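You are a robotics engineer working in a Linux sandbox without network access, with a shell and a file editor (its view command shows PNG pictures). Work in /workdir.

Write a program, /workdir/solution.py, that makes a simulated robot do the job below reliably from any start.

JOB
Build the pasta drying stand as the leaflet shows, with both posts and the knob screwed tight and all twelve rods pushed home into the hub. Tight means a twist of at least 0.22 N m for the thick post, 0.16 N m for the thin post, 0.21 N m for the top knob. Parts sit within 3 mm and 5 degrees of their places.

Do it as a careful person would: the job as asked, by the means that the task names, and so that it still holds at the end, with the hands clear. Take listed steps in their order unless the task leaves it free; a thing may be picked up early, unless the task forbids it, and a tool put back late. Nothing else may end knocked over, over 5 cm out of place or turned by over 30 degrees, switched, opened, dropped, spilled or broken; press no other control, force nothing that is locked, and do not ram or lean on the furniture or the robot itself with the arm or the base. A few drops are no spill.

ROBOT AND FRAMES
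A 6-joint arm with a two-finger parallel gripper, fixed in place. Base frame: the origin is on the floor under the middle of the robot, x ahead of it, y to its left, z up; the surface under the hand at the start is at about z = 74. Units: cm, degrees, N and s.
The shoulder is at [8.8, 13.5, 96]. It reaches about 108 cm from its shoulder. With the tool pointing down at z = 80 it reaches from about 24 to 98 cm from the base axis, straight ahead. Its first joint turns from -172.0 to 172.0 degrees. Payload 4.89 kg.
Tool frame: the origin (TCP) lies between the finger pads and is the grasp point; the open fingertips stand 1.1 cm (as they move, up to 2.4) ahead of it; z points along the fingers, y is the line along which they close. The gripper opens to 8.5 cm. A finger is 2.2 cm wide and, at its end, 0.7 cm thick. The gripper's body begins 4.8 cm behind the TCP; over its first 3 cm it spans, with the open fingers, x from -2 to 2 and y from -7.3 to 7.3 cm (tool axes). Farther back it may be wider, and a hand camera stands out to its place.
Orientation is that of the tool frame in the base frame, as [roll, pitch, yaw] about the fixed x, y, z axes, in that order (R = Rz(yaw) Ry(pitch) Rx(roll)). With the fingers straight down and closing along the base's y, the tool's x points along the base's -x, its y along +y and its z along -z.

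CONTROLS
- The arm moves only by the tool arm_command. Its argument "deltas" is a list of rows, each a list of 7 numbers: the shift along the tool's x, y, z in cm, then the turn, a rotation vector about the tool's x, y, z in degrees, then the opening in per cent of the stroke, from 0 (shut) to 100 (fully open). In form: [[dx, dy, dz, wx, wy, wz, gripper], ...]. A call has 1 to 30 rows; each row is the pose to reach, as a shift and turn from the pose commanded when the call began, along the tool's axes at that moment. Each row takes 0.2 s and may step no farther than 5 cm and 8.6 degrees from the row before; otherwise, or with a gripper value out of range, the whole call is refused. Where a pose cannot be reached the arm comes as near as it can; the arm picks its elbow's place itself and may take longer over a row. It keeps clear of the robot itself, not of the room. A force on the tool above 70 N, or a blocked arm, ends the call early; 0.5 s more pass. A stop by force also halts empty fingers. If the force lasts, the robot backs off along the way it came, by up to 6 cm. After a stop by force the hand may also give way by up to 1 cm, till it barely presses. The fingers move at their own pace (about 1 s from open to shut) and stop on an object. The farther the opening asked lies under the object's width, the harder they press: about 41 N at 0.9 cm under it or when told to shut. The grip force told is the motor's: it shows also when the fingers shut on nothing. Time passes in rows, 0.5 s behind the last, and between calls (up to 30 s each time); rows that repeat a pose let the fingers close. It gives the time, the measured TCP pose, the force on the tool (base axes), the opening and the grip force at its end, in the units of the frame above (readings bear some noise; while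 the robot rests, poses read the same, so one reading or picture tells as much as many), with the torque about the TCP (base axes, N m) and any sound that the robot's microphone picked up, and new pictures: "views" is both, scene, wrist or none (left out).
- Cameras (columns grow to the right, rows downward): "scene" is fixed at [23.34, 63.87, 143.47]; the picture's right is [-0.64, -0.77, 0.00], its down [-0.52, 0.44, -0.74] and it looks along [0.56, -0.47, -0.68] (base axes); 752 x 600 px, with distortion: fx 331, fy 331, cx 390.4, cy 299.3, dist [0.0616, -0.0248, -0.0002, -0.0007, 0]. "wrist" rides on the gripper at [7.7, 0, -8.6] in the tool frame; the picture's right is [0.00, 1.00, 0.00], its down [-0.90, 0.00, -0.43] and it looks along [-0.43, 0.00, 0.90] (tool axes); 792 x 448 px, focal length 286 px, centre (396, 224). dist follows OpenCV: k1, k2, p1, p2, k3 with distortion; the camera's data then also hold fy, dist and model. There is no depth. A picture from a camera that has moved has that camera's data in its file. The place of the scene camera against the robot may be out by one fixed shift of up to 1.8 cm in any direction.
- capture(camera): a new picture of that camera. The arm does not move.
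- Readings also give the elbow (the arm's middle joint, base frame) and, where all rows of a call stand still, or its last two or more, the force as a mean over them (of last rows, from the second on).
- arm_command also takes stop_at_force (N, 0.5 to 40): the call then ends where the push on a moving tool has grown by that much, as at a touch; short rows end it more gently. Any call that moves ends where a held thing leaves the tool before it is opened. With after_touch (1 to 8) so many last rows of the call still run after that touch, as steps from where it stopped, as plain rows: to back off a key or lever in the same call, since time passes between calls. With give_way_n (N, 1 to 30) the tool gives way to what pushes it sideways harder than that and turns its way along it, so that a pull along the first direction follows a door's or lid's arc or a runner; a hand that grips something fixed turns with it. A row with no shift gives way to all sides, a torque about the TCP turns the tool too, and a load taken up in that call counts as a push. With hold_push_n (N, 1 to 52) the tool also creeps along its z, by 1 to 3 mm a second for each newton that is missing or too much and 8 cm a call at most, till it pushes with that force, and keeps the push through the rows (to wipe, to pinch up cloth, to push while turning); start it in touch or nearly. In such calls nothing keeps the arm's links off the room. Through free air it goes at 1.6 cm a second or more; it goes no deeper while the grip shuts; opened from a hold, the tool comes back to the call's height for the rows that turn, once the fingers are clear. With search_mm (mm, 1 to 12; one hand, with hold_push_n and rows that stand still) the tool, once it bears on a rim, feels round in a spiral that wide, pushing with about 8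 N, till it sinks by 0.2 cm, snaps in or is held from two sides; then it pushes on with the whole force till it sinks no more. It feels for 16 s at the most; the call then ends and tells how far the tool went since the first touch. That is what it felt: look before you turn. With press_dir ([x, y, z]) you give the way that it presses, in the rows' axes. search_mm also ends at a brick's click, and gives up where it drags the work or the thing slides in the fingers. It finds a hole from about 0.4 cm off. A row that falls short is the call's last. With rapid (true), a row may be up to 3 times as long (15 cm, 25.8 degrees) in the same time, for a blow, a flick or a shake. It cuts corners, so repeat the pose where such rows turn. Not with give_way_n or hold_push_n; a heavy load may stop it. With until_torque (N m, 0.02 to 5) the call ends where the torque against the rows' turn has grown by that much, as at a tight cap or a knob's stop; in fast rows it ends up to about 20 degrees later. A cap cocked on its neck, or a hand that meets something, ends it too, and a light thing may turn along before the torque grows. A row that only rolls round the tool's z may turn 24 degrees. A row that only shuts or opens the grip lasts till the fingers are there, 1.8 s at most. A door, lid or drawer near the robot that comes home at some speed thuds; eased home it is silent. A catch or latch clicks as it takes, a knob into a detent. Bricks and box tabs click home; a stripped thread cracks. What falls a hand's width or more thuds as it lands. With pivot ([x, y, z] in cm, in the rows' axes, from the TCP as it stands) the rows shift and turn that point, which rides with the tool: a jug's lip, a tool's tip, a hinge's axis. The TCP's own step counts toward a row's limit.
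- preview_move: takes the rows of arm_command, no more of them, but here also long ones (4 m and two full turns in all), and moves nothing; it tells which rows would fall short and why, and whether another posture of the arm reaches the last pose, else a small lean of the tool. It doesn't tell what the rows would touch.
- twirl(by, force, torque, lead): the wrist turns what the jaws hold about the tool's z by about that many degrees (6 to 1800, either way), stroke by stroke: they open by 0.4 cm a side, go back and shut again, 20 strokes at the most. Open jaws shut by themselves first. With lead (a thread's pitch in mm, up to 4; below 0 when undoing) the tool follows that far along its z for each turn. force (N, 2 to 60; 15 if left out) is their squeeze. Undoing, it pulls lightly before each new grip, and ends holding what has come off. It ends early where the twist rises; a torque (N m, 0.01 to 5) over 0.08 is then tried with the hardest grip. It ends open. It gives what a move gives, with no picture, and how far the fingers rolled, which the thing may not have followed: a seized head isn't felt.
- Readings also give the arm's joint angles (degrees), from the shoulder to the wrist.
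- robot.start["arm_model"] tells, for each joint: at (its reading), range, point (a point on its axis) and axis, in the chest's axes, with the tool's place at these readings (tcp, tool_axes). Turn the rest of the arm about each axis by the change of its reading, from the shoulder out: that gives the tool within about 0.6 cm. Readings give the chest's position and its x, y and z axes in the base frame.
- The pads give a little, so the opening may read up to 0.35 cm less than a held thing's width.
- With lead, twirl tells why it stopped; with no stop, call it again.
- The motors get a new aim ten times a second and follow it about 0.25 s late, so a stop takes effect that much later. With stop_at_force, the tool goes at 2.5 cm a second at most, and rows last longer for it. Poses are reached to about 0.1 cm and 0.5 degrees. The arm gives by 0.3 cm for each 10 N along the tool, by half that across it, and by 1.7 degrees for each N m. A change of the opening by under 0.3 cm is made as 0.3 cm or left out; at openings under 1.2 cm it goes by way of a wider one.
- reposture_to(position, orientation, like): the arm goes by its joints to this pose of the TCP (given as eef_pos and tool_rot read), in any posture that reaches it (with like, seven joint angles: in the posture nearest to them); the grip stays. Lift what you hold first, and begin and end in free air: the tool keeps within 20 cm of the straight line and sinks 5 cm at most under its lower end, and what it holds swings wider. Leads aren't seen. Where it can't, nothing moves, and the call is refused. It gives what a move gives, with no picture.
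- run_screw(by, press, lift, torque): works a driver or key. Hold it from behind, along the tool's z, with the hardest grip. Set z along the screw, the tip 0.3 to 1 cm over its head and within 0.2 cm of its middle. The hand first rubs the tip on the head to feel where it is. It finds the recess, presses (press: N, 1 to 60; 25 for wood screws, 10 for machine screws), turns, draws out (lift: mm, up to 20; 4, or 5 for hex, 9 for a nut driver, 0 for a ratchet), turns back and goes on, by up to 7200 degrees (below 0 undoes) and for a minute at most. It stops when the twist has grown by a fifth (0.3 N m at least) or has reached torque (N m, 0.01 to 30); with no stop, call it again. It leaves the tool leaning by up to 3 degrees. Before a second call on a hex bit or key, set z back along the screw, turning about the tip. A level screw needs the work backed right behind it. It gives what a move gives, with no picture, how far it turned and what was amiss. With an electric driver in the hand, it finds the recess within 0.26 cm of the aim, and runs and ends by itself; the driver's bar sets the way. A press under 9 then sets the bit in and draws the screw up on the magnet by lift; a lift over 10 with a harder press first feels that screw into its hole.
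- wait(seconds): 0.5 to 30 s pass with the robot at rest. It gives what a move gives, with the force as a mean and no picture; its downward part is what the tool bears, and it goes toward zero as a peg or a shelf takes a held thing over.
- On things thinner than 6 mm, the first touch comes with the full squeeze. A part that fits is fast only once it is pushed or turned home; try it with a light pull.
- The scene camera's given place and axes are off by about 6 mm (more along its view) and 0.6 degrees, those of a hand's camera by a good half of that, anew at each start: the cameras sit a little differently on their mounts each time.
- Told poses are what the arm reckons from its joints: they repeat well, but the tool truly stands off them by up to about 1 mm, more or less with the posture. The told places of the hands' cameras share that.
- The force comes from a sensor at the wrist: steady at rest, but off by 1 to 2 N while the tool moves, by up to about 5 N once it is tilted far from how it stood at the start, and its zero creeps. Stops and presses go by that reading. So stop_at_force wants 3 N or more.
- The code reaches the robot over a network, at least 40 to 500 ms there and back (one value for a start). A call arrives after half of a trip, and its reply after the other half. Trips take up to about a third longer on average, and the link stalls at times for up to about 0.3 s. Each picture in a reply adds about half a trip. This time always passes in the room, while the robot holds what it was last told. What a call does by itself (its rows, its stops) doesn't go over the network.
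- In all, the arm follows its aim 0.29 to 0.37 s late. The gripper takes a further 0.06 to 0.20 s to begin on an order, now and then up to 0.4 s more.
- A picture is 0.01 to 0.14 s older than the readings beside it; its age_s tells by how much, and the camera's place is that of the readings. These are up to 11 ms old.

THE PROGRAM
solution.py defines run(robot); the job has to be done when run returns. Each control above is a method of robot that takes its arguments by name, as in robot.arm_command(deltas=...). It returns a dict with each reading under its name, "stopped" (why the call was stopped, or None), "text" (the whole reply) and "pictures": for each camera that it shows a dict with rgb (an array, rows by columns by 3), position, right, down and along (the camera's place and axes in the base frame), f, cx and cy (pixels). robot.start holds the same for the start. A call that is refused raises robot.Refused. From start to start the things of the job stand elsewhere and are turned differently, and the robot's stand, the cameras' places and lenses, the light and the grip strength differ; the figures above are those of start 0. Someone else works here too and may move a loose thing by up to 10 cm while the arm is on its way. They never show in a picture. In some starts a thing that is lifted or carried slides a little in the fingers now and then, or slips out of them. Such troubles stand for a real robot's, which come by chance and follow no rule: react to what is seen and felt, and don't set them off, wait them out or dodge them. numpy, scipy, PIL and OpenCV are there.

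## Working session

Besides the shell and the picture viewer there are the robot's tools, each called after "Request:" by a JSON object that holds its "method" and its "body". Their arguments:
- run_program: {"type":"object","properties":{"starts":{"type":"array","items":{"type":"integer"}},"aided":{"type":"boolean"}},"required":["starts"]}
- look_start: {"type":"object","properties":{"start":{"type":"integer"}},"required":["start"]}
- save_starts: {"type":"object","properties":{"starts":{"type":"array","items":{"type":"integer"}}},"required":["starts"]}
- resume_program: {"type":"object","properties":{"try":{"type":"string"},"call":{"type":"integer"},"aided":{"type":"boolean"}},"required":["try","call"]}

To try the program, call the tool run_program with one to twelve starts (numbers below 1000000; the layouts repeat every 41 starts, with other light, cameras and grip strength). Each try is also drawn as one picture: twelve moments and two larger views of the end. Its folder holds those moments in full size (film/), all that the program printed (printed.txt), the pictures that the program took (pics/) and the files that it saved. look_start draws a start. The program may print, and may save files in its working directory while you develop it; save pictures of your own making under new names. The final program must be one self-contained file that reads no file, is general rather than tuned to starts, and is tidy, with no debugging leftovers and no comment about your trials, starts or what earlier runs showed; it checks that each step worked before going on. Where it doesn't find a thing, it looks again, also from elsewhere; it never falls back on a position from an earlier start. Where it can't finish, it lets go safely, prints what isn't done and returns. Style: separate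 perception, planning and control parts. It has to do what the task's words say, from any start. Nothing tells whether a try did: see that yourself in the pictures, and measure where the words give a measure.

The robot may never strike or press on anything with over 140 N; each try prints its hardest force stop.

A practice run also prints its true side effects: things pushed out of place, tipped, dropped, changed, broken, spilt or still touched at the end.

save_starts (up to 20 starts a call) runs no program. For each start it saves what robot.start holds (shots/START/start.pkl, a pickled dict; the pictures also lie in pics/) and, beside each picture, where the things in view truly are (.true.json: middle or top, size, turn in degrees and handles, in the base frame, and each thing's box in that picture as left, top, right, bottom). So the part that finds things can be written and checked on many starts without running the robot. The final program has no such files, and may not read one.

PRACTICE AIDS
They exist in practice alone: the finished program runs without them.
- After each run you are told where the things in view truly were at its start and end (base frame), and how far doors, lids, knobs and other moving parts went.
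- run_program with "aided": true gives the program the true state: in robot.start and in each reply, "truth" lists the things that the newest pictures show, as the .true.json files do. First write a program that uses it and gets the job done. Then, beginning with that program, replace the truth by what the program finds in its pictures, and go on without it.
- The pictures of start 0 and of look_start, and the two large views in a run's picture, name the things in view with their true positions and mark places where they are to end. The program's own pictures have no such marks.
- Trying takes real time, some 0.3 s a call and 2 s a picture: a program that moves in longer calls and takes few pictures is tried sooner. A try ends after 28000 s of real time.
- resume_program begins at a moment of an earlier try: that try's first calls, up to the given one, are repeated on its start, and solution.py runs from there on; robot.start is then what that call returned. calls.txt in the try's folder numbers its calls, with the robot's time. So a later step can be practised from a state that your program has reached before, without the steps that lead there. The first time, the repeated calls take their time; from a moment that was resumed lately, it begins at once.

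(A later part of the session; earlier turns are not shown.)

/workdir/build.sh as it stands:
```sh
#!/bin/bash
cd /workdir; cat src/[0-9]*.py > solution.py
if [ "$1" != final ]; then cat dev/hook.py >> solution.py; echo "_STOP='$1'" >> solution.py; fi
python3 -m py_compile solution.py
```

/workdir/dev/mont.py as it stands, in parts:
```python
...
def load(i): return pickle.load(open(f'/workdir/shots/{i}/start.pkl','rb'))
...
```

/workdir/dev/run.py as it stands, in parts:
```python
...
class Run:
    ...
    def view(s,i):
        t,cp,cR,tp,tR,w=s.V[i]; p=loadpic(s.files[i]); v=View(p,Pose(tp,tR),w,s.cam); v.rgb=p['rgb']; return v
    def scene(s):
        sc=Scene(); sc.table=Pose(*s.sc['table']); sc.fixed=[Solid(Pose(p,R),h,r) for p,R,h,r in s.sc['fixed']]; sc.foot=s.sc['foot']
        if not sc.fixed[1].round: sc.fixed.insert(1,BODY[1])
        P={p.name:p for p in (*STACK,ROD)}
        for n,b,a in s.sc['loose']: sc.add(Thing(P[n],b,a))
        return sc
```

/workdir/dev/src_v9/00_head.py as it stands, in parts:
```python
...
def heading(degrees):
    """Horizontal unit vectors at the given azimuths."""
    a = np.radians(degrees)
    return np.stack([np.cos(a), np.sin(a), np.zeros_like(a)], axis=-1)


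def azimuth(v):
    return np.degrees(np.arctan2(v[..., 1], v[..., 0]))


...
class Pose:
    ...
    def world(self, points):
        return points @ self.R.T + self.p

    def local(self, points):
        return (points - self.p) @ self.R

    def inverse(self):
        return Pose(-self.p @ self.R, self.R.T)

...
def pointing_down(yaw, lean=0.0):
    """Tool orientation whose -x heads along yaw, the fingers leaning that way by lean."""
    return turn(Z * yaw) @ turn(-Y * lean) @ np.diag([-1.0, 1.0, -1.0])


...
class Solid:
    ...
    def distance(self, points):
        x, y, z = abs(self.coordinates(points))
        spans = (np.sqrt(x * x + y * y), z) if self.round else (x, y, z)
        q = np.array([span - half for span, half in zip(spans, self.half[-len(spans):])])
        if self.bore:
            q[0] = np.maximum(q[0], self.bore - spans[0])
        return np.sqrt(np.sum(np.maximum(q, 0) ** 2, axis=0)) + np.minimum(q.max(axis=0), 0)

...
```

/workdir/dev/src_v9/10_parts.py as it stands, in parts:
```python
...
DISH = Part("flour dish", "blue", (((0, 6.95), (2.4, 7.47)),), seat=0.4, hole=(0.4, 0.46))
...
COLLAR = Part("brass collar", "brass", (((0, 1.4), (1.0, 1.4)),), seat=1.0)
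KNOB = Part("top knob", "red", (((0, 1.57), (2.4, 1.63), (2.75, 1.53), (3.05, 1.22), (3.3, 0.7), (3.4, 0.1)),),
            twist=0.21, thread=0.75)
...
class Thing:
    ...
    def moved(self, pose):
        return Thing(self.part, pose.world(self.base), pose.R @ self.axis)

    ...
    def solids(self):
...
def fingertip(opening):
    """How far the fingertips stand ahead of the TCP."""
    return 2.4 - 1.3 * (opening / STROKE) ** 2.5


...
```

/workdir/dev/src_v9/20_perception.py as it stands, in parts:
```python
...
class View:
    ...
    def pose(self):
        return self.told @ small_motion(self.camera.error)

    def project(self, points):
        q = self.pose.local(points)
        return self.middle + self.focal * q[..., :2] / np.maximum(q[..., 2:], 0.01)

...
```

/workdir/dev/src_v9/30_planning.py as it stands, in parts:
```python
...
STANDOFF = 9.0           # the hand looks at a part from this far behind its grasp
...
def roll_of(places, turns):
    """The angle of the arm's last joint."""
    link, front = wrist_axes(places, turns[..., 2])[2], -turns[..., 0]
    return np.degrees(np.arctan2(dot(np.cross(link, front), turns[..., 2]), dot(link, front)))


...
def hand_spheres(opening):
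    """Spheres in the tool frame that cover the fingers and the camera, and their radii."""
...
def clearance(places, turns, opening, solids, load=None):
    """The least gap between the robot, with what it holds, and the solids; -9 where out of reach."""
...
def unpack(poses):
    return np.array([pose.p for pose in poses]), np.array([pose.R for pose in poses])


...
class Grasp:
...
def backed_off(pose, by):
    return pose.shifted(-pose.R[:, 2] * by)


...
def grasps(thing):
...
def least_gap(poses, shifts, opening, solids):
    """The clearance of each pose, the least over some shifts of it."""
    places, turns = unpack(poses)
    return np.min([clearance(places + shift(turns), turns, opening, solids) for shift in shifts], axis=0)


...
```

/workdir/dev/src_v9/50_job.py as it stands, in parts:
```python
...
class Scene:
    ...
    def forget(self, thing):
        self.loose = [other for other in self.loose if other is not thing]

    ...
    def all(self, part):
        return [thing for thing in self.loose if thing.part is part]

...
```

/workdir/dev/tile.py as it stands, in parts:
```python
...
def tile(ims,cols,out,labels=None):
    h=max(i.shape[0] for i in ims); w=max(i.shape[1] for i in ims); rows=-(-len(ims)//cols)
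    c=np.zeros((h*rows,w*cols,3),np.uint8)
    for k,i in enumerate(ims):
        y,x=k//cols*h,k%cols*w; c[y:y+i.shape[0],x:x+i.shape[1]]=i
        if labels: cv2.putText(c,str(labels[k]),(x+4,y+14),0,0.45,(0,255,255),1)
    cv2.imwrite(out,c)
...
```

View /workdir/runs/055_start242/film.png

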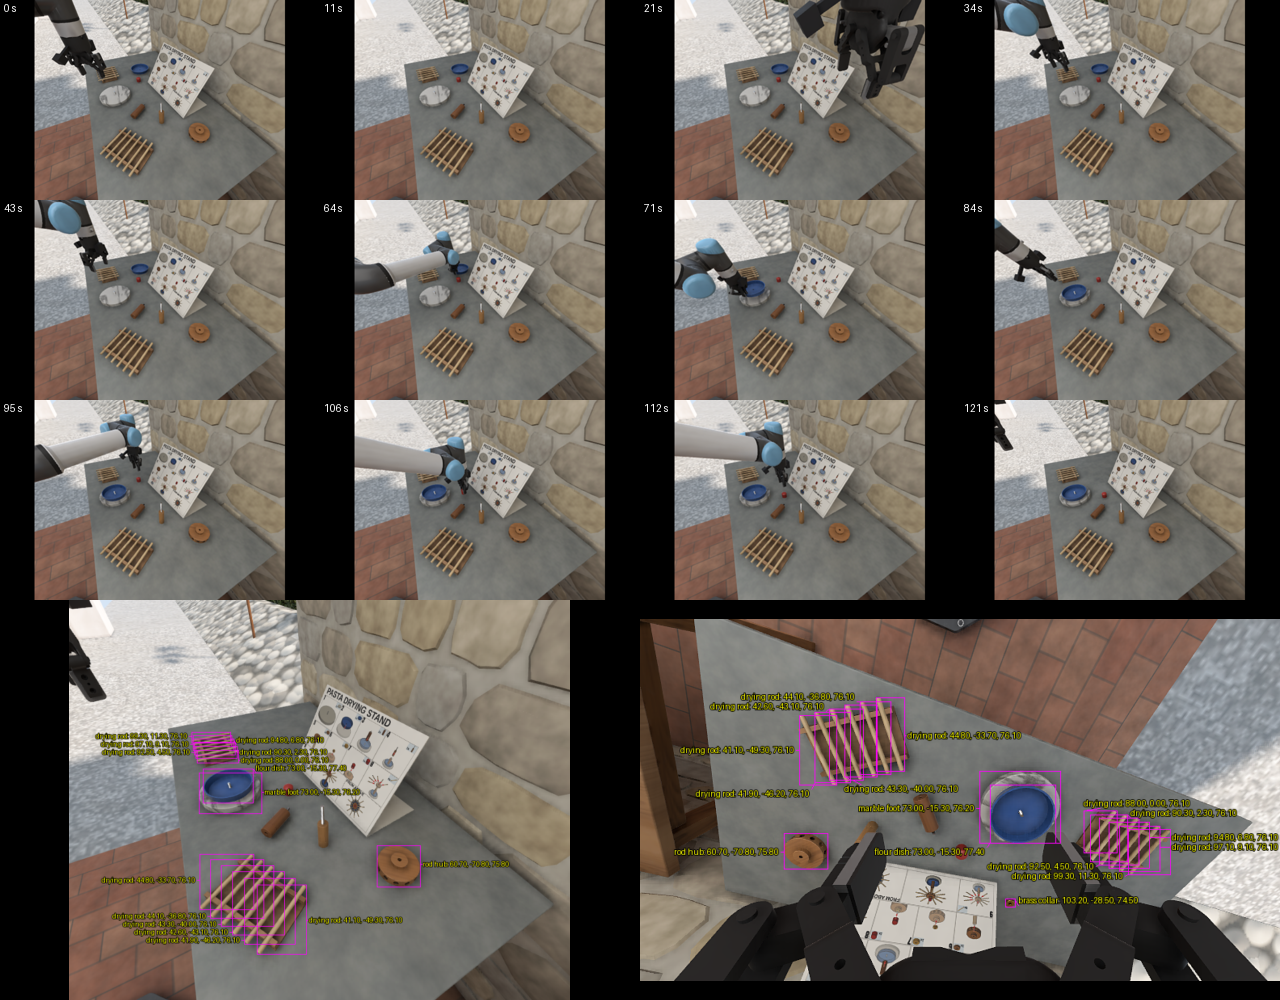

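```bash
cd /workdir; cat src/30_planning.py; cat dev/dry.py; ls -d runs/*_start37 runs/*_start78 runs/*_start119 2>/dev/null
```

```text
# =============================================================================
# Planning
# =============================================================================

BASE_AXIS, SHOULDER_HEIGHT = np.array([6.0, 0.0, 0.0]), 96.0
UPPER_ARM, FOREARM, WRIST_OFFSET, WRIST_LINK, HAND = 42.5, 39.2, 13.4, 10.0, 24.2
BODY = [Solid(upright(BASE_AXIS + Z * 50), np.array([13, 13, 50]), True),       # the robot's pedestal
        Solid(upright([-11, -15, 90]), np.array([4.5, 4.5, 90]), True)]         # the mast that stands on it
MAST_BEARING = -85.0     # the hand clears the mast up to here at any reach
ROLL_LIMIT = 171.0
EYE = np.array([7.7, 0, -8.6])     # the wrist camera's place in the tool frame
MARGIN = 2.0             # the robot passes things at this distance where it can
VERGE = 9.0              # a held part keeps this far inside the table's edges where it can
STANDOFF = 9.0           # the hand looks at a part from this far behind its grasp
LET_GO = 4.0             # it draws back this far from a part that it has set in place
LIFT = Z * 3.0           # a part leaves the table, and comes back to it, by this step
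OVERHANG = 11.5          # a rod that is held farther from its end cannot be steered into its hole
HOVER = 1.2              # a held part waits this far before its stud or hole


def wrist_axes(places, pointing):
    """The wrist's centre, the normal of the arm's plane and the direction of the last wrist link."""
    centre = places - HAND * pointing
    reach = np.maximum(norm(flat(centre - BASE_AXIS), axis=-1), WRIST_OFFSET)
    left = heading(azimuth(centre - BASE_AXIS) - np.degrees(np.arcsin(WRIST_OFFSET / reach)) + 90)
    return centre, left, unit(np.cross(pointing, left))


def roll_of(places, turns):
    """The angle of the arm's last joint."""
    link, front = wrist_axes(places, turns[..., 2])[2], -turns[..., 0]
    return np.degrees(np.arctan2(dot(np.cross(link, front), turns[..., 2]), dot(link, front)))


def rolled(places, pointing, roll):
    """Tool orientations with the fingers pointing a given way and the last joint at a given angle."""
    link, a = wrist_axes(places, pointing)[2], np.radians(roll)[..., None]
    x = -link * np.cos(a) - np.cross(pointing, link) * np.sin(a)
    return np.stack([x, np.cross(pointing, x), pointing], axis=-1)


def arm_spheres(places, turns):
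    """Spheres that cover the arm's links at tool poses, their radii, and which poses are in reach."""
    pointing = turns[..., 2]
    centre, left, link = wrist_axes(places, pointing)
    shoulder = BASE_AXIS + Z * SHOULDER_HEIGHT
    wrist = centre - WRIST_LINK * link - WRIST_OFFSET * left
    span = norm(wrist - shoulder, axis=-1, keepdims=True)
    way = (wrist - shoulder) / span
    foot = (span ** 2 + UPPER_ARM ** 2 - FOREARM ** 2) / (2 * span)
    elbow = shoulder + way * foot + np.cross(way, left) * np.sqrt(np.maximum(UPPER_ARM ** 2 - foot ** 2, 0))
    reached = ((span[:, 0] < UPPER_ARM + FOREARM - 0.45) & (span[:, 0] > 22) & (abs(dot(pointing, left)) < 0.85)
               & (abs(roll_of(places, turns)) <= ROLL_LIMIT))
    links = [((shoulder + elbow) / 2 + 13.5 * left, elbow + 13.5 * left, 4, 6.5),
             (elbow + 8 * left, elbow, 2, 6.8), (elbow, wrist, 14, 6.9),
             (wrist - 1.5 * left, centre - WRIST_LINK * link, 4, 5.2),
             (centre - (WRIST_LINK + 2) * link, centre, 4, 5.3),
             (centre - 2 * pointing, places - 9.5 * pointing, 6, 4.7)]
    spheres = np.stack([a + (b - a) * t for a, b, n, _ in links for t in np.linspace(0, 1, n)], axis=1)
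    return spheres, np.concatenate([np.full(n, r) for _, _, n, r in links]), reached


def hand_spheres(opening):
    """Spheres in the tool frame that cover the fingers and the camera, and their radii."""
    points, radii = [np.array([8.2, 0, -9.7]), np.array([4.5, 0, -11.5])], [3.9, 3.0]
    for spans in finger_boxes(opening):
        ticks = [np.linspace(low, high, int((high - low) / 1.6) + 2) for low, high in spans]
        corners = list(product(*ticks))
        points += corners
        radii += [0.0 if spans[0][1] < 1.5 else 0.6] * len(corners)
    return np.array(points), np.array(radii)


def clearance(places, turns, opening, solids, load=None):
    """The least gap between the robot, with what it holds, and the solids; -9 where out of reach."""
    spheres, radii, reached = arm_spheres(places, turns)
    points, sizes = hand_spheres(opening)
    if load is not None:
        shell = load.shell()
        points, sizes = np.vstack([points, shell]), np.append(sizes, np.zeros(len(shell)))
    gaps = np.full(len(places), 9.0)
    hand = places[:, None] + points @ np.swapaxes(turns, 1, 2)
    for centres, margins in ((spheres, radii), (hand, sizes)):
        middle = centres.mean(axis=1)
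        extent = norm(centres - middle[:, None], axis=-1).max(axis=1) + margins.max() + 3
        for solid in solids:
            near = reached & (solid.distance(middle) < extent)
            if near.any():
                gaps[near] = np.minimum(gaps[near], (solid.distance(centres[near]) - margins).min(axis=1))
        gaps[(centres[..., 2] - margins).min(axis=1) < TABLE + 0.05] = -1
    return np.where(reached, gaps, -9.0)


def unpack(poses):
    return np.array([pose.p for pose in poses]), np.array([pose.R for pose in poses])


def between(start, goal, step, degrees=7.5):
    """Poses along a straight line, start left out, on which the last joint keeps within its range."""
    first, last = roll_of(*unpack([start, goal]))
    count = int(np.ceil(max(norm(goal.p - start.p) / step, 1)))
    while True:
        t = np.linspace(0, 1, count + 1)
        places = start.p + (goal.p - start.p) * t[:, None]
        pointing = unit(start.R[:, 2] + (goal.R[:, 2] - start.R[:, 2]) * t[:, None])
        turns = rolled(places, pointing, first + (last - first) * t)
        widest = norm(turn_vector(np.swapaxes(turns[:-1], 1, 2) @ turns[1:]), axis=1).max()
        if widest <= degrees or count > 200:
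            return [Pose(*pose) for pose in zip(places[1:], turns[1:])]
        count = max(count + 1, int(count * widest / degrees))


def carried(pose, shift, lean=0.0, roll=0.0):
    """A tool pose after a shift, with the last joint and the fingers' direction changed only as told."""
    place, joint = pose.p + shift, np.clip(roll_of(pose.p, pose.R) + roll, -ROLL_LIMIT + 0.1, ROLL_LIMIT - 0.1)
    return Pose(place, rolled(place, unit(pose.R[:, 2] + lean), joint))


def from_edge(table, points):
    """How far inside the table's edges the points are."""
    return (np.array(TABLE_SIZE) / 2 - abs(table.local(points)[..., :2])).min(axis=-1)


def detour(start, goal, free, toll):
    """The corners of the shortest way, tolls included, with one plain step away from each end; or None."""
    def vias(end):
        shifts = [Z * rise for rise in (4, 8, 13, 19, 25, 32, 39)] + [-end.R[:, 2] * 8]
        shifts += [Z * rise + heading(azimuth(end.p - BASE_AXIS) + side) * far for rise, far, side
                   in product((3, 12, 22, 32), (8, 16), (180, 120, -120, 60, -60, 0))]
        steps = [(0.0, end)] + [(norm(shift) + 0.5 * norm(flat(shift)), carried(end, shift)) for shift in shifts]
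        return [(length + toll(via), via) for length, via in steps]

    pairs = sorted(product(vias(start), vias(goal)), key=lambda ab: ab[0][0] + ab[1][0] + norm(ab[0][1].p - ab[1][1].p))
    known, tries = {start: True, goal: True}, 0
    for (_, a), (_, b) in pairs:
        for via, leg in ((a, (start, a)), (b, (b, goal))):
            if via not in known:
                known[via] = free(*leg)
        if known[a] and known[b]:
            if free(a, b):
                return [via for via in (a, b) if via not in (start, goal)] + [goal]
            tries += 1
            if tries > 200:
                break
    return None


def ramble(start, goal, free):
    """The corners of a way found by random steps from both ends; or None."""
    random, trees = np.random.default_rng(0), ([[start]], [[goal]])
    for i in range(1500):
        own, other = trees[i % 2], trees[1 - i % 2]
        branch, size = own[random.integers(len(own))], random.uniform(0.3, 1.5)
        step = carried(branch[-1], size * random.normal([0, 0, 2], 6), size * random.normal(0, 0.15, 3),
                       size * random.normal(0, 20))
        if step.R[2, 2] > -0.5 or not free(branch[-1], step):
            continue
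        own.append(branch + [step])
        link = min(other, key=lambda b: norm(b[-1].p - step.p))
        if free(step, link[-1]):
            way, corners = (own[-1] + link[::-1])[::1 if i % 2 == 0 else -1], []
            while len(way) > 1:
                way = way[max(k for k in range(1, len(way)) if k == 1 or free(way[0], way[k])):]
                corners.append(way[0])
            return corners
    return None


def route(start, goal, opening, solids, table, load):
    """The corners of a short, low way clear of the solids and of the table, if known, the goal last; or None.

    The way keeps a margin; near an end that is tight itself, it need only be no tighter.
    """
    solids = solids + ([box(table, (-100, 100), (-100, 100), (-10, 0))] if table else [])
    ends = clearance(*unpack([start, goal]), opening, solids, load)
    if ends[1] < -2:
        return None

    def free(a, b, near):
        places, turns = unpack(between(a, b, 1.0, 5))
        away = norm(places[:, None] - [start.p, goal.p], axis=-1)
        need = np.maximum(ends, -0.3) - 0.15 + 0.2 * np.maximum(away - near, 0)
        gaps = clearance(places, turns, opening, solids, load)
        return np.all((gaps >= np.minimum(need.min(axis=1), MARGIN)) | (away[:, 0] < 1.1) & (ends[0] < -2))

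    def toll(pose):
        return 3 * max(VERGE - from_edge(table, load.moved(pose).centre), 0) if load else 0

    plain = partial(detour, toll=toll)
    for search, near in ((plain, 0), (plain, 8), (ramble, 8)):
        corners = search(start, goal, partial(free, near=near))
        if corners:
            return corners
    return None


def way_out(pose, opening, solids):
    """The nearest pose in a straight line at which the open fingers are clear of a part between them; or None."""
    x, z = pose.R[:, 0], pose.R[:, 2]
    for shift in (-5 * z, -8 * z, 5.5 * x, -5.5 * x):
        gaps = clearance(*unpack([pose, *between(pose, pose.shifted(shift), 0.5)]), opening, solids)
        if gaps.min() > max(gaps[0] - 0.2, -1) and gaps[-1] > 1.2:
            return pose.shifted(shift)
    return None


@dataclass(frozen=True, eq=False)
class Grasp:
    thing: Thing
    pose: Pose
    held: Thing          # the part in the tool frame
    opening: float       # on the way in
    width: float         # when shut on the part
    cost: float

    def carried_to(self, thing):
        """The same grasp on the part at a slightly different place."""
        R = swing(self.thing.axis, thing.axis)
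        pose = Pose(thing.centre + R @ (self.pose.p - self.thing.centre), R @ self.pose.R)
        return replace(self, thing=thing, pose=pose)


def backed_off(pose, by):
    return pose.shifted(-pose.R[:, 2] * by)


def rim_pinch(yaw, flip, lean, height):
    """A tool pose, in the dish's frame, with the fingertips to both sides of its wall."""
    out, a = heading(yaw), np.radians(lean)
    z, x = -Z * np.cos(a) - out * np.sin(a), flip * np.cross(Z, out)
    return Pose(out * (6.75 + 0.22 * height) + Z * height - z * fingertip(0), np.column_stack([x, np.cross(z, x), z]))


def rim_grasps(dish):
    """Pinches of the dish's wall. A hand that leans more than the wall does tips the dish up as it shuts."""
    for yaw, flip, lean in product(range(0, 360, 15), (1, -1), DISH_SLOPE + np.arange(0, 43, 7)):
        height = max(0.8, 0.15 + 1.85 * np.sin(np.radians(lean)))
        held = Thing(DISH, np.zeros(3), Z).moved(rim_pinch(yaw, flip, DISH_SLOPE, height).inverse())
        yield Grasp(dish, dish.frame @ rim_pinch(yaw, flip, lean, height), held, 2.2, 0.47, lean - DISH_SLOPE)


def scoop(yaw, flip, tip, bite, opening):
    """A tool pose, in the hub's frame, with a finger reaching by bite past the rim on the boss's side."""
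    out, a = heading(yaw), np.radians(tip)
    z, x, pad = Z * np.sin(a) - out * np.cos(a), flip * np.cross(Z, out), Z * np.cos(a) + out * np.sin(a)
    place = out * HUB.radius + Z * HUB.length + pad * (0.15 - opening / 2) + z * (bite - fingertip(opening))
    return Pose(place, np.column_stack([x, np.cross(z, x), z]))


def scoop_grasps(hub):
    """Grasps of an overturned hub by its faces. The lower finger tips it up as the hand shuts."""
    for yaw, flip, tip, bite in product(range(0, 360, 10), (1, -1), (10, 20, 28, 33, 38, 43), (0.6, 1.6)):
        held = Thing(HUB, np.zeros(3), Z).moved(scoop(yaw, flip, 0, bite + 0.3, HUB.length + 0.3).inverse())
        pose = hub.frame @ scoop(yaw, flip, tip, bite, STROKE)
        yield Grasp(hub, pose, held, STROKE, HUB.length, 2 * tip - 10 * bite + 16)


def top_grasps(thing):
    """Grasps from above of a standing part, the hub by its boss."""
    height, width = {THICK: (6.0, 3.6), THIN: (7.8, 2.8), HUB: (0, 3.8),
                     COLLAR: (0, 2.75), KNOB: (0.9, 3.25)}[thing.part]
    floor = HUB.length if thing.part is HUB else 0
    for yaw, lean in product(range(0, 360, 15), range(-50, 51, 10)):
        R = pointing_down(yaw, lean)
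        tip = Z * max(height, floor + 0.15 + 1.12 * abs(R[2, 0])) + heading(yaw) * np.clip(lean / 60, -0.65, 0.65)
        pose = thing.frame @ Pose(tip - R[:, 2] * fingertip(width), R)
        yield Grasp(thing, pose, thing.moved(pose.inverse()), width + 1.7, width, max(0.2 * lean, -0.4 * lean))


def floor_under(thing, spot):
    """How far down the fingers may reach at a spot of a lying part. A rod that is off the table may be in a rest."""
    if thing.part is not ROD:
        return TABLE
    raised = thing.centre[2] - ROD.rise(thing.axis) > TABLE + 0.35
    return max(spot[2] - REST_DEPTH, TABLE + raised * (REST_HEIGHT - REST_DEPTH))


def side_grasp(thing, height, front, lean, bank, cost):
    """A grasp across a lying part; the tool's -x heads along front times its axis.

    It is of no use unless the table lets the pads reach past the part's middle.
    """
    width = 2 * thing.part.radius
    R = turn(thing.axis * bank) @ pointing_down(azimuth(front * thing.axis), lean)
    spot = thing.at(height)
    depth = spot[2] - floor_under(thing, spot)
    room = (depth - 0.15 - 1.12 * abs(R[2, 0]) - (width / 2 + 1.3) * abs(R[2, 1])) / -R[2, 2]
    past = min(1.0, room)
    bite = past * np.cos(np.radians(lean)) + 1.12 * abs(np.sin(np.radians(lean)))
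    pose = Pose(spot - R[:, 2] * (fingertip(width) - past), R)
    opening = width + (1.2 if thing.part is ROD else 1.8)
    cost += 15 * (1 - past) if bite > 0.25 else np.inf
    return Grasp(thing, pose, thing.moved(pose.inverse()), opening, width, cost)


def end_grasps(thing):
    """Grasps of a short, lying part by its two ends. They serve to bring it within easier reach."""
    width = thing.part.length
    for front, lean in product((1, -1), range(-50, 51, 10)):
        R = pointing_down(azimuth(np.cross(Z, front * thing.axis)), lean)
        past = min(1.0, (thing.part.radius - 0.15 - 1.12 * abs(R[2, 0])) / -R[2, 2])
        pose = Pose(thing.centre - R[:, 2] * (fingertip(width) - past), R)
        yield Grasp(thing, pose, thing.moved(pose.inverse()), width + 1.8, width, 30 + 0.3 * abs(lean))


def grasps(thing):
    part = thing.part
    if part is DISH:
        return list(rim_grasps(thing))
    if thing.overturned:
        return list(scoop_grasps(thing))
    if not thing.lying:
        return list(top_grasps(thing))
    if part is ROD:
        return [side_grasp(rod, height, front, lean, bank,
                           2 * abs(height - 6.3) + 8 * (front > 0) + 0.3 * abs(lean) + 0.4 * abs(bank))
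                for rod, height, front, lean, bank in product(
                    (thing, thing.reversed()), (6.3, 5.2, 7.4, 8.5, 10, 12.5, 14.2), (-1, 1),
                    (0, 12, -12, 22, -22, 32, -32, 42, -42, -52), (0, 15, -15))]
    sides = [side_grasp(thing, share * part.length, front, lean, bank,
                        (lean / 12) ** 2 + 0.5 * max(lean, 0) + 25 * (0.72 - share) + 0.4 * abs(bank))
             for share, front, lean, bank in product(
                 (0.72, 0.5, 0.3), (1, -1), (-50, -45, -38, -30, -22, -11, 0, 11, 22, 30, 38), (0, 20, -20))]
    return sides + (list(end_grasps(thing)) if part in (COLLAR, KNOB) else [])


def strain(poses, gaps):
    """A cost for tool poses that are tight or near the last joint's limits."""
    return 12 * np.maximum(1.2 - gaps, 0) ** 2 + (abs(roll_of(*unpack(poses))) / 110) ** 3


def least_gap(poses, shifts, opening, solids):
    """The clearance of each pose, the least over some shifts of it."""
    places, turns = unpack(poses)
    return np.min([clearance(places + shift(turns), turns, opening, solids) for shift in shifts], axis=0)


def lead_of(target):
    """The shift from a part's place in the stand to where it waits just clear of its stud or hole."""
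    return target.axis * (HOVER + (HOLE_DEPTH if target.part is ROD else stud_end(target.part) - level(target.part)))


def plan_placing(grasp, held, target, lead, solids):
    """The cost and the tool pose of the best way to set a part, given in the tool frame, at a target; or None."""
    if lead[2] < HOVER and norm(held.base) > OVERHANG:
        return None
    hand = held.frame.inverse()
    first = azimuth(Z @ target.frame.R) - azimuth(hand.R @ (Z @ grasp.pose.R)) if target.lying else 0
    spins = np.arange(0, 360, ROD_FACET if target.lying else 10)
    poses = [target.frame @ upright(np.zeros(3), first + spin) @ hand for spin in spins]
    poses = [pose for pose in poses if angle(pose.R[:, 2], -Z) < 70]
    if not poses:
        return None
    places, turns = unpack(poses)
    gaps = least_gap(poses, (lambda R: 0, lambda R: lead, lambda R: -LET_GO * R[..., 2]), grasp.opening, solids)
    rolling = abs(roll_of(places, turns) - roll_of(grasp.pose.p, grasp.pose.R))
    costs = strain(poses, gaps) + rolling / 90 + (angle(turns[..., 2], -Z) / 12) ** 2
    costs[gaps < 0.05] = np.inf
    return (costs.min(), poses[costs.argmin()]) if np.isfinite(costs.min()) else None


def plan_transfer(thing, target, lead, solids, failed=()):
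    """The best grasp of a thing with which it can be set at a target, with the cost of it all; or None.

    Tool poses like those at which a grasp has failed come last.
    """
    options = grasps(thing)
    poses = [grasp.pose for grasp in options]
    gaps = least_gap(poses, [lambda R, by=by: -by * R[..., 2] for by in (0, 4, STANDOFF)], options[0].opening, solids)
    costs = np.array([grasp.cost for grasp in options]) + strain(poses, gaps)
    places, turns = unpack(poses)
    for pose in failed:
        costs += 50 * (norm(places - pose.p, axis=1) < 3) * (angle(turns[..., 2], pose.R[:, 2]) < 13)
    best, least, tried = None, np.inf, 0
    for i in np.argsort(costs):
        if costs[i] >= least or tried > 25:
            break
        placing = gaps[i] >= 0.1 and plan_placing(options[i], options[i].held, target, lead, solids)
        tried += bool(placing)
        if placing and costs[i] + placing[0] < least:
            least = costs[i] + placing[0]
            best = replace(options[i], cost=least)
    return best


def roomy_spots(area, table, solids, most=5):
    """Places on the table, well apart, that are within easy reach and far from all things."""
    room = np.min([solid.distance(area + Z * 2) for solid in solids] + [from_edge(table, area)], axis=0)
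    merit, spots = np.minimum(room, 15) - 0.4 * np.maximum(abs(norm(flat(area - BASE_AXIS), axis=1) - 60) - 12, 0), []
    merit[room < 8] = -np.inf
    while len(spots) < most and np.isfinite(merit.max()):
        spots.append(area[merit.argmax()])
        merit[norm(area - spots[-1], axis=1) < 10] = -np.inf
    return spots


def laid_at(thing, spots):
    """The ways that a thing can be left at the spots: as it rests now, or an overturned hub righted on its rim."""
    ways = heading(np.arange(0, 360, 60))
    if thing.overturned:
        ways = unit(ways * 0.8 + Z)
    elif not thing.lying:
        ways = [Z]
    return [Thing.about(thing.part, spot + Z * thing.part.rise(way), way) for spot, way in product(spots, ways)]


def plan_shift(thing, target, spots, solids, later_solids, limit):
    """A place to which a thing can be moved now and from which it can be taken to its target later; or None.

    Neither move may cost more than the limit.
    """
    best, least = None, np.inf
    for place in laid_at(thing, spots):
        onward = plan_transfer(place, target, lead_of(target), later_solids)
        there = onward and onward.cost < min(least, limit) and plan_transfer(thing, place, LIFT, solids)
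        if there and there.cost < limit and onward.cost + 0.3 * there.cost < least:
            best, least = place, onward.cost + 0.3 * there.cost
    return best


def viewpoints(target, distance, leans, solids, screens, load=None):
    """Free tool poses that show a target past the screens, near the middle of the picture; the least twisted first."""
    poses = []
    for lean, side in product(leans, (0, 40, -40, 80, -80, 120, -120, 155, -155)):
        R = pointing_down(azimuth(target - BASE_AXIS) + side, lean)
        eye = target - R @ [-0.3 * distance, 0, 0.95 * distance]
        if not any(screen.hides(eye, target[None])[0] for screen in screens):
            poses.append(Pose(eye - R @ EYE, R))
    gaps = clearance(*unpack(poses), STROKE, solids, load) if poses else []
    return [pose for pose, gap in zip(poses, gaps) if gap > 2]


def overview(bearing, radius):
    """A tool pose high over the table."""
    bearing = max(bearing, MAST_BEARING)
    return Pose(BASE_AXIS + heading(bearing) * radius + Z * (TABLE + 42), pointing_down(bearing, 5 * (radius > 70)))


"""planning-only dry run of the whole job on recorded scenes"""
import sys; from run import *
import lib
G=lib.__dict__
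class FakeRobot:
    class Refused(Exception): pass
    start=dict(eef_pos=[55,0,116],tool_rot=[180,0,180],grip_width=8.5)
class FA(Arm):
    def __init__(s): s.robot=FakeRobot; s.aim=overview(-20,55); s.opening=8.5; s.w=8.5; s.rows=0; s.b=None
    pose=property(lambda s:s.aim); width=property(lambda s:s.b.load.grasp.width if s.b.load else max(s.opening,0)); roll=property(lambda s:float(roll_of(s.aim.p,s.aim.R)))
    def send(s,rows,**o):
        s.rows+=len(rows); s.aim=s.aim@small_motion(np.array(rows[-1],float)); return True
    reply=dict(stopped=None)
    def look(s):
        v=View.__new__(View); v.hand=[]; v.tool=s.aim; return v
STAT={}
for nm in('detour','ramble'):
    def mk(nm,f):
        def w(*a,**kw):
            t=time.time(); r=f(*a,**kw); k=nm+str(a[2].keywords['near'])+('+' if r else '-'); STAT[k]=STAT.get(k,0)+1; return r
        return w
    G[nm]=mk(nm,G[nm])
def dry(sc,phase,verbose=False):
    b=Builder.__new__(Builder); b.scene=sc; b.arm=a=FA(); a.b=b; b.load=None; b.hole=None; b.failed=[]; notes=[]
    def take(t,pl=None):
        g=b.plan(t,pl)
        if g is None: raise Stuck('no grasp '+t.part.name)
        if pl: notes.append('shift %s %s>%s c%.0f l%.0f b%.0f'%(t.part.name,t.centre[:2].round(0),pl.centre[:2].round(0),g.cost,-np.degrees(np.arcsin(g.pose.R[2,0])),np.degrees(np.arcsin(g.pose.R[2,1]))))
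        elif g.cost>(36 if t.lying else 20): notes.append('%s c%.0f'%(t.part.name,g.cost))
        b.go(backed_off(g.pose,STANDOFF),g.opening); a.aim=g.pose; sc.forget(t); b.load=Load(g,g.held,g.held,1,g.held); a.opening=0
    b.take=take; pick=b.pick
    def place():
        t=b.target(b.load.now.part); p=b.hover(t,lead_of(t)); a.aim=p; b.release(); return p
    step=''
    try:
        for part in STACK[1:]:
            if part is THICK:
                for q in STACK[2:]:
                    step='handy '+q.name
                    if sc.all(q): b.make_handy(q)
            if not sc.all(part): notes.append('no '+part.name); sc.built.append(part); continue
            step=part.name; b.make_handy(part); pick(sc.all(part)[0]); place(); sc.built.append(part)
            if part.twist:
                step+=' screw'; w=2*part.radius; p=sc.mounted(part).at(part.length+{THICK:.2,THIN:2.1,KNOB:-.6}[part]); st=Pose(p,rolled(p,-Z,np.array(-160.)))
                bf=way_out(st,w+1.4,sc.solids())
                if bf is None: raise Stuck('no way in')
                if abs(bf.p[2]-p[2])<1: notes.append(part.name+' sideways')
                b.go(bf,w+1.4); a.aim=Pose(p,rolled(p,-Z,np.array(np.random.uniform(-46,26)))); sc.tight.add(part)
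                if way_out(a.aim,w+1.4,sc.solids()) is None: notes.append('no way out')
                b.draw_back()
            step=part.name+' inspect'; n=len(b.look_closely(sc.mounted(part).centre,18+1.5*part.radius,2,leans=(25,35,10),apart=30))
            if n<2: notes.append(step+' %d'%n)
        step='holes'; n=len(b.look_closely(sc.mounted(HUB).centre,22,2,leans=(30,40),apart=30)); sc.phase=phase
        if n<2: notes.append(step+' %d'%n)
        for i in range(len(sc.all(ROD))):
            step='rod %d'%i; pick(b.choose_rod()); ld=b.load; p=place(); sc.filled.add(b.hole)
            bank=np.degrees(np.arcsin(p.R[2,1]))
            if abs(bank)>3 or ld.now.axis[0]<0: notes.append('h%d b%.0f%s'%(b.hole,bank,'F'*int(ld.now.axis[0]<0)))
        step='final'; n=len(b.look_closely(sc.mounted(HUB).centre,30,3))
        if n<3: notes.append(step+' %d'%n)
        b.withdraw()
    except (Stuck,Mishap) as e: notes.append('FAILED at %s: %s'%(step,e))
    return notes,a.rows
if __name__=='__main__':
    from t2 import allruns; A=allruns()
    for k in sys.argv[1:]:
        STAT.clear(); t0=time.time(); r=Run(A[int(k)]); n,rows=dry(r.scene(),np.random.uniform(-15,15)); print(k,'%.0fs'%(time.time()-t0),rows,{k:v for k,v in STAT.items() if k[0]=='r'} or '',*n,sep='; ',flush=True)
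runs/032_start37
runs/033_start37
runs/034_start37
runs/035_start37
runs/044_start37
runs/051_start37
```

```bash
cd /workdir; cat dev/run.py; cat dev/t2.py | head -20; ./build.sh survey; ls runs/0*_start37/scene.pkl
```

```text
from lib import *
class Run:
    def __init__(s,d):
        s.d=d if d.startswith('/') else '/workdir/'+d; s.sc=pickle.load(open(s.d+'/scene.pkl','rb')); s.V=pickle.load(open(s.d+'/views.pkl','rb'))
        s.files=sorted(glob.glob(s.d+'/pics/*_wrist.png'),key=lambda f:int(os.path.basename(f).split('_')[0]))[1:]
        s.cam=Camera(); s.cam.error=s.sc['error']; s.cam.tint=s.sc['tint']
    def view(s,i):
        t,cp,cR,tp,tR,w=s.V[i]; p=loadpic(s.files[i]); v=View(p,Pose(tp,tR),w,s.cam); v.rgb=p['rgb']; return v
    def scene(s):
        sc=Scene(); sc.table=Pose(*s.sc['table']); sc.fixed=[Solid(Pose(p,R),h,r) for p,R,h,r in s.sc['fixed']]; sc.foot=s.sc['foot']
        if not sc.fixed[1].round: sc.fixed.insert(1,BODY[1])
        P={p.name:p for p in (*STACK,ROD)}
        for n,b,a in s.sc['loose']: sc.add(Thing(P[n],b,a))
        return sc
from run import *
def allruns():
    D={}
    for d in sorted(glob.glob('/workdir/runs/0[234]*_start*/scene.pkl')):
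        if d.split('/')[-2]>='023': D[int(d.split('start')[1].split('/')[0])%41]=os.path.dirname(d)
    return dict(sorted(D.items()))
if __name__=='__main__':
  for k,d in allruns().items():
    sc=Run(d).scene(); out=[]
    for part in STACK[1:]:
        if not sc.all(part): out.append('?'); continue
        t=sc.all(part)[0]; tg=sc.mounted(part); sol=sc.solids(t); g=plan_transfer(t,tg,lead_of(tg),sol)
        if g is None: out.append('%s NONE'%part.name[:5])
        else:
            gap=least_gap([g.pose],[lambda R, by=by: -by * R[..., 2] for by in (0, 4, STANDOFF)],g.opening,sol)[0]
            out.append('%.0f/l%.0f b%.0f%s'%(g.cost,-np.degrees(np.arcsin(g.pose.R[2,0])),np.degrees(np.arcsin(g.pose.R[2,1])),' g%.1f'%gap if gap<1 else ''))
        sc.forget(t); sc.built.append(part); sc.tight.add(part)
    print(k,' | '.join(out).replace(' b0','').replace(' b-0','').replace('/l0','').replace('/l-0',''),flush=True)
runs/032_start37/scene.pkl
runs/033_start37/scene.pkl
runs/034_start37/scene.pkl
runs/035_start37/scene.pkl
runs/044_start37/scene.pkl
runs/051_start37/scene.pkl
```

Request:
{"method": "run_program", "body": {"starts": [242]}}

```text
start 242: the program ran to its end; ended at 57 s after 29 calls; force stops 0; side effects: none; picture: runs/056_start242/film.png
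truly, at the start (base frame, cm): marble foot middle [73.0, -15.3, 76.2], turned -59.0 degrees; flour dish middle [109.2, -15.5, 75.2], turned -138.0 degrees; rod hub middle [60.7, -70.8, 75.8], turned 91.0 degrees; brass collar middle [103.2, -28.5, 74.5], turned 4.0 degrees; drying rod middle [99.3, 11.3, 76.1], turned -45.0 degrees; drying rod middle [97.1, 9.1, 76.1], turned -45.0 degrees; drying rod middle [94.8, 6.8, 76.1], turned -45.0 degrees; drying rod middle [92.5, 4.5, 76.1], turned -45.0 degrees; drying rod middle [90.3, 2.3, 76.1], turned -45.0 degrees; drying rod middle [88.0, 0.0, 76.1], turned -45.0 degrees; drying rod middle [44.8, -33.7, 76.1], turned -13.0 degrees; drying rod middle [44.1, -36.8, 76.1], turned -13.0 degrees; drying rod middle [43.3, -40.0, 76.1], turned -13.0 degrees; drying rod middle [42.6, -43.1, 76.1], turned -13.0 degrees; drying rod middle [41.9, -46.2, 76.1], turned -13.0 degrees; drying rod middle [41.1, -49.3, 76.1], turned -13.0 degrees
truly, at the end (base frame, cm): marble foot middle [73.0, -15.3, 76.2], turned -59.0 degrees; flour dish middle [109.2, -15.5, 75.2], turned -138.0 degrees; rod hub middle [60.7, -70.8, 75.8], turned 91.0 degrees; brass collar middle [103.2, -28.5, 74.5], turned 4.0 degrees; drying rod middle [99.3, 11.3, 76.1], turned -45.0 degrees; drying rod middle [97.1, 9.1, 76.1], turned -45.0 degrees; drying rod middle [94.8, 6.8, 76.1], turned -45.0 degrees; drying rod middle [92.5, 4.5, 76.1], turned -45.0 degrees; drying rod middle [90.3, 2.3, 76.1], turned -45.0 degrees; drying rod middle [88.0, 0.0, 76.1], turned -45.0 degrees; drying rod middle [44.8, -33.7, 76.1], turned -13.0 degrees; drying rod middle [44.1, -36.8, 76.1], turned -13.0 degrees; drying rod middle [43.3, -40.0, 76.1], turned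 -13.0 degrees; drying rod middle [42.6, -43.1, 76.1], turned -13.0 degrees; drying rod middle [41.9, -46.2, 76.1], turned -13.0 degrees; drying rod middle [41.1, -49.3, 76.1], turned -13.0 degrees
Not finished (dev stop 18). Left to do: flour dish not on, thick post not on, thin post not on, rod hub not on, brass collar not on, top knob not on, 12 rods not home.
```

```bash
cd /workdir/dev; cat > t242.py <<'EOF'
from run import *
for d in sorted(glob.glob('/workdir/runs/0*_start37'))+['/workdir/runs/056_start242']:
    if not os.path.exists(d+'/scene.pkl'): continue
    sc=Run(d).scene(); t=sc.all(COLLAR)[0]; sheet,leg=sc.fixed[-2:]
    sc.forget(sc.all(DISH)[0]); sc.built.append(DISH); sc.forget(sc.all(KNOB)[0])
    opts=grasps(t); poses=[g.pose for g in opts]; sol=sc.solids(t)
    gaps=least_gap(poses,[lambda R,by=by:-by*R[...,2] for by in (0,4,STANDOFF)],opts[0].opening,sol)
    free=least_gap(poses,[lambda R,by=by:-by*R[...,2] for by in (0,4,STANDOFF)],opts[0].opening,[])
    print(d[-12:],t.centre,'sheet',sheet.pose.p,'%.1f'%azimuth(sheet.pose.R[:,1]),'best',np.sort(gaps)[::-1][:6],'reach',(free>0).sum())
for i in np.argsort(-gaps)[:6]:
    p=poses[i]; print('yaw %.0f lean %.0f'%(azimuth(-p.R[:,0]),-np.degrees(np.arcsin(p.R[2,0]))),[ [round(float(clearance(*unpack([backed_off(p,by)]),opts[0].opening,[s])[0]),2) for s in sc.fixed[2:]] for by in (0,4,9)])
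print(len(sc.fixed))
EOF
python3 t242.py; cat ../shots/37/*true.json | head -c 1500; ls ../shots/37
```

```text
/032_start37 [103.27 -28.42  74.5 ] sheet [ 87.77 -51.12  86.28] 52.0 best [ 0.24 -0.14 -0.14 -0.8  -0.9  -0.9 ] reach 25
/033_start37 [103.23 -28.43  74.5 ] sheet [ 87.77 -51.12  86.28] 52.0 best [ 0.22 -0.18 -0.18 -0.84 -0.93 -0.93] reach 25
/034_start37 [103.25 -28.42  74.5 ] sheet [ 86.77 -51.11  86.28] 52.0 best [ 0.75  0.46  0.46 -0.28 -0.3  -0.3 ] reach 25
/035_start37 [103.24 -28.43  74.5 ] sheet [ 87.27 -51.12  86.28] 52.0 best [ 0.44  0.15  0.15 -0.51 -0.61 -0.61] reach 25
/044_start37 [103.26 -28.44  74.5 ] sheet [ 86.77 -51.11  86.28] 52.0 best [ 0.74  0.45  0.45 -0.28 -0.31 -0.31] reach 25
/051_start37 [103.26 -28.42  74.5 ] sheet [ 87.27 -51.12  86.28] 52.0 best [ 0.45  0.16  0.16 -0.5  -0.6  -0.6 ] reach 25
056_start242 [103.14 -28.62  74.5 ] sheet [ 87.45 -50.32  86.28] 52.0 best [-0.52 -0.81 -0.81 -1.   -1.   -1.  ] reach 25
yaw 120 lean -50 [[9.0, -0.52, 7.39], [9.0, 3.07, 9.0], [9.0, 5.75, 9.0]]
yaw 120 lean -40 [[9.0, -0.81, 5.9], [9.0, 2.3, 8.39], [9.0, 5.07, 9.0]]
yaw -60 lean 40 [[9.0, -0.81, 7.23], [9.0, 2.3, 9.0], [9.0, 5.07, 9.0]]
yaw -60 lean 50 [[-1.0, -1.0, -1.0], [9.0, 3.07, 9.0], [9.0, 5.75, 9.0]]
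yaw -30 lean 50 [[-1.0, -1.0, -1.0], [9.0, 0.05, 8.75], [9.0, 2.58, 9.0]]
yaw -45 lean 50 [[-1.0, -1.0, -1.0], [9.0, 1.62, 9.0], [9.0, 4.18, 9.0]]
5
pics
start.pklcat: '../shots/37/*true.json': No such file or directory
```

```bash
cd /workdir/dev; python3 -c "
import json,glob
for f in glob.glob('../shots/37/pics/*true.json'):
    j=json.load(open(f)); print(f,[x.get('name') for x in (j if isinstance(j,list) else j.get('things',[]))][:30] or list(j)[:30])
" | cut -c1-400; cat > t242b.py <<'EOF'
from run import *
def fine(thing,ys,ls,extra=1.7):
    height, width = 0,2.75
    for yaw, lean in product(ys,ls):
        R = pointing_down(yaw, lean)
        tip = Z * max(height, 0.15 + 1.12 * abs(R[2, 0])) + heading(yaw) * np.clip(lean / 60, -0.65, 0.65)
        pose = thing.frame @ Pose(tip - R[:, 2] * fingertip(width), R)
        yield Grasp(thing, pose, thing.moved(pose.inverse()), width + extra, width, max(0.2 * lean, -0.4 * lean))
sc=Run('runs/056_start242').scene(); t=sc.all(COLLAR)[0]
sc.forget(sc.all(DISH)[0]); sc.built.append(DISH); sc.forget(sc.all(KNOB)[0]); sol=sc.solids(t)
for extra in (1.7,1.0):
    opts=list(fine(t,range(0,360,3),range(-60,61,3),extra)); poses=[g.pose for g in opts]
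    gaps=least_gap(poses,[lambda R,by=by:-by*R[...,2] for by in (0,4,STANDOFF)],opts[0].opening,sol)
    print(extra,(gaps>0.1).sum(),[('%.0f/%.0f %.2f'%(azimuth(-poses[i].R[:,0]),-np.degrees(np.arcsin(poses[i].R[2,0])),gaps[i])) for i in np.argsort(-gaps)[:10]])
p=poses[gaps.argmax()]; pts,sz=hand_spheres(4.45); d=sc.fixed[3].distance(p.world(pts))-sz; print(pts[d.argmin()],d.min(),sc.fixed[3].pose.local(p.world(pts[d.argmin()])),sc.fixed[3].half)
print(roll_of(p.p,p.R))
EOF
python3 t242b.py
python3 - <<'EOF'
import sys; sys.path.insert(0,'/workdir/dev')
from run import *
r=Run('runs/056_start242'); sc=r.scene(); ims=[]
for i in range(len(r.V)):
    v=r.view(i); im=v.rgb[...,::-1].copy()
    s=sc.fixed[3]; c=s.pose.world(np.array([[-1.5,y,z] for y,z in((-21,-15.05),(21,-15.05),(21,15.55),(-21,15.55))]))
    if v.pose.local(c)[:,2].min()<3: continue
    u=v.project(c); cv2.polylines(im,[np.round(u*16).astype(np.int32)],True,(0,0,255),1,cv2.LINE_AA,4); ims.append(im)
print(len(ims)); tile([cv2.resize(i,None,fx=.75,fy=.75,interpolation=cv2.INTER_AREA) for i in ims[3:9]],3,'out.png')
EOF
```

```text
../shots/37/pics/000_wrist.true.json ['marble foot', 'flour dish', 'rod hub', 'brass collar', 'drying rod', 'drying rod', 'drying rod', 'drying rod', 'drying rod', 'drying rod', 'drying rod', 'drying rod', 'drying rod', 'drying rod', 'drying rod', 'drying rod']
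../shots/37/pics/000_scene.true.json ['marble foot', 'flour dish', 'rod hub', 'brass collar', 'drying rod', 'drying rod', 'drying rod', 'drying rod', 'drying rod', 'drying rod', 'drying rod', 'drying rod', 'drying rod', 'drying rod', 'drying rod', 'drying rod']
1.7 0 ['117/-51 -0.25', '117/-48 -0.34', '117/-45 -0.44', '120/-51 -0.49', '-63/42 -0.54', '117/-42 -0.54', '117/-54 -0.57', '120/-48 -0.57', '120/-45 -0.66', '123/-51 -0.72']
1.0 0 ['117/-51 0.04', '117/-48 -0.05', '117/-45 -0.15', '120/-51 -0.19', '117/-42 -0.25', '-63/42 -0.25', '120/-48 -0.27', '120/-45 -0.36', '123/-51 -0.41', '120/-42 -0.45']
[ 1.6   6.93 -2.46] -0.24603727855537288 [-1.5  21.35 -8.97] [ 1.5  21.   15.05]
-145.70559128363993
12
```

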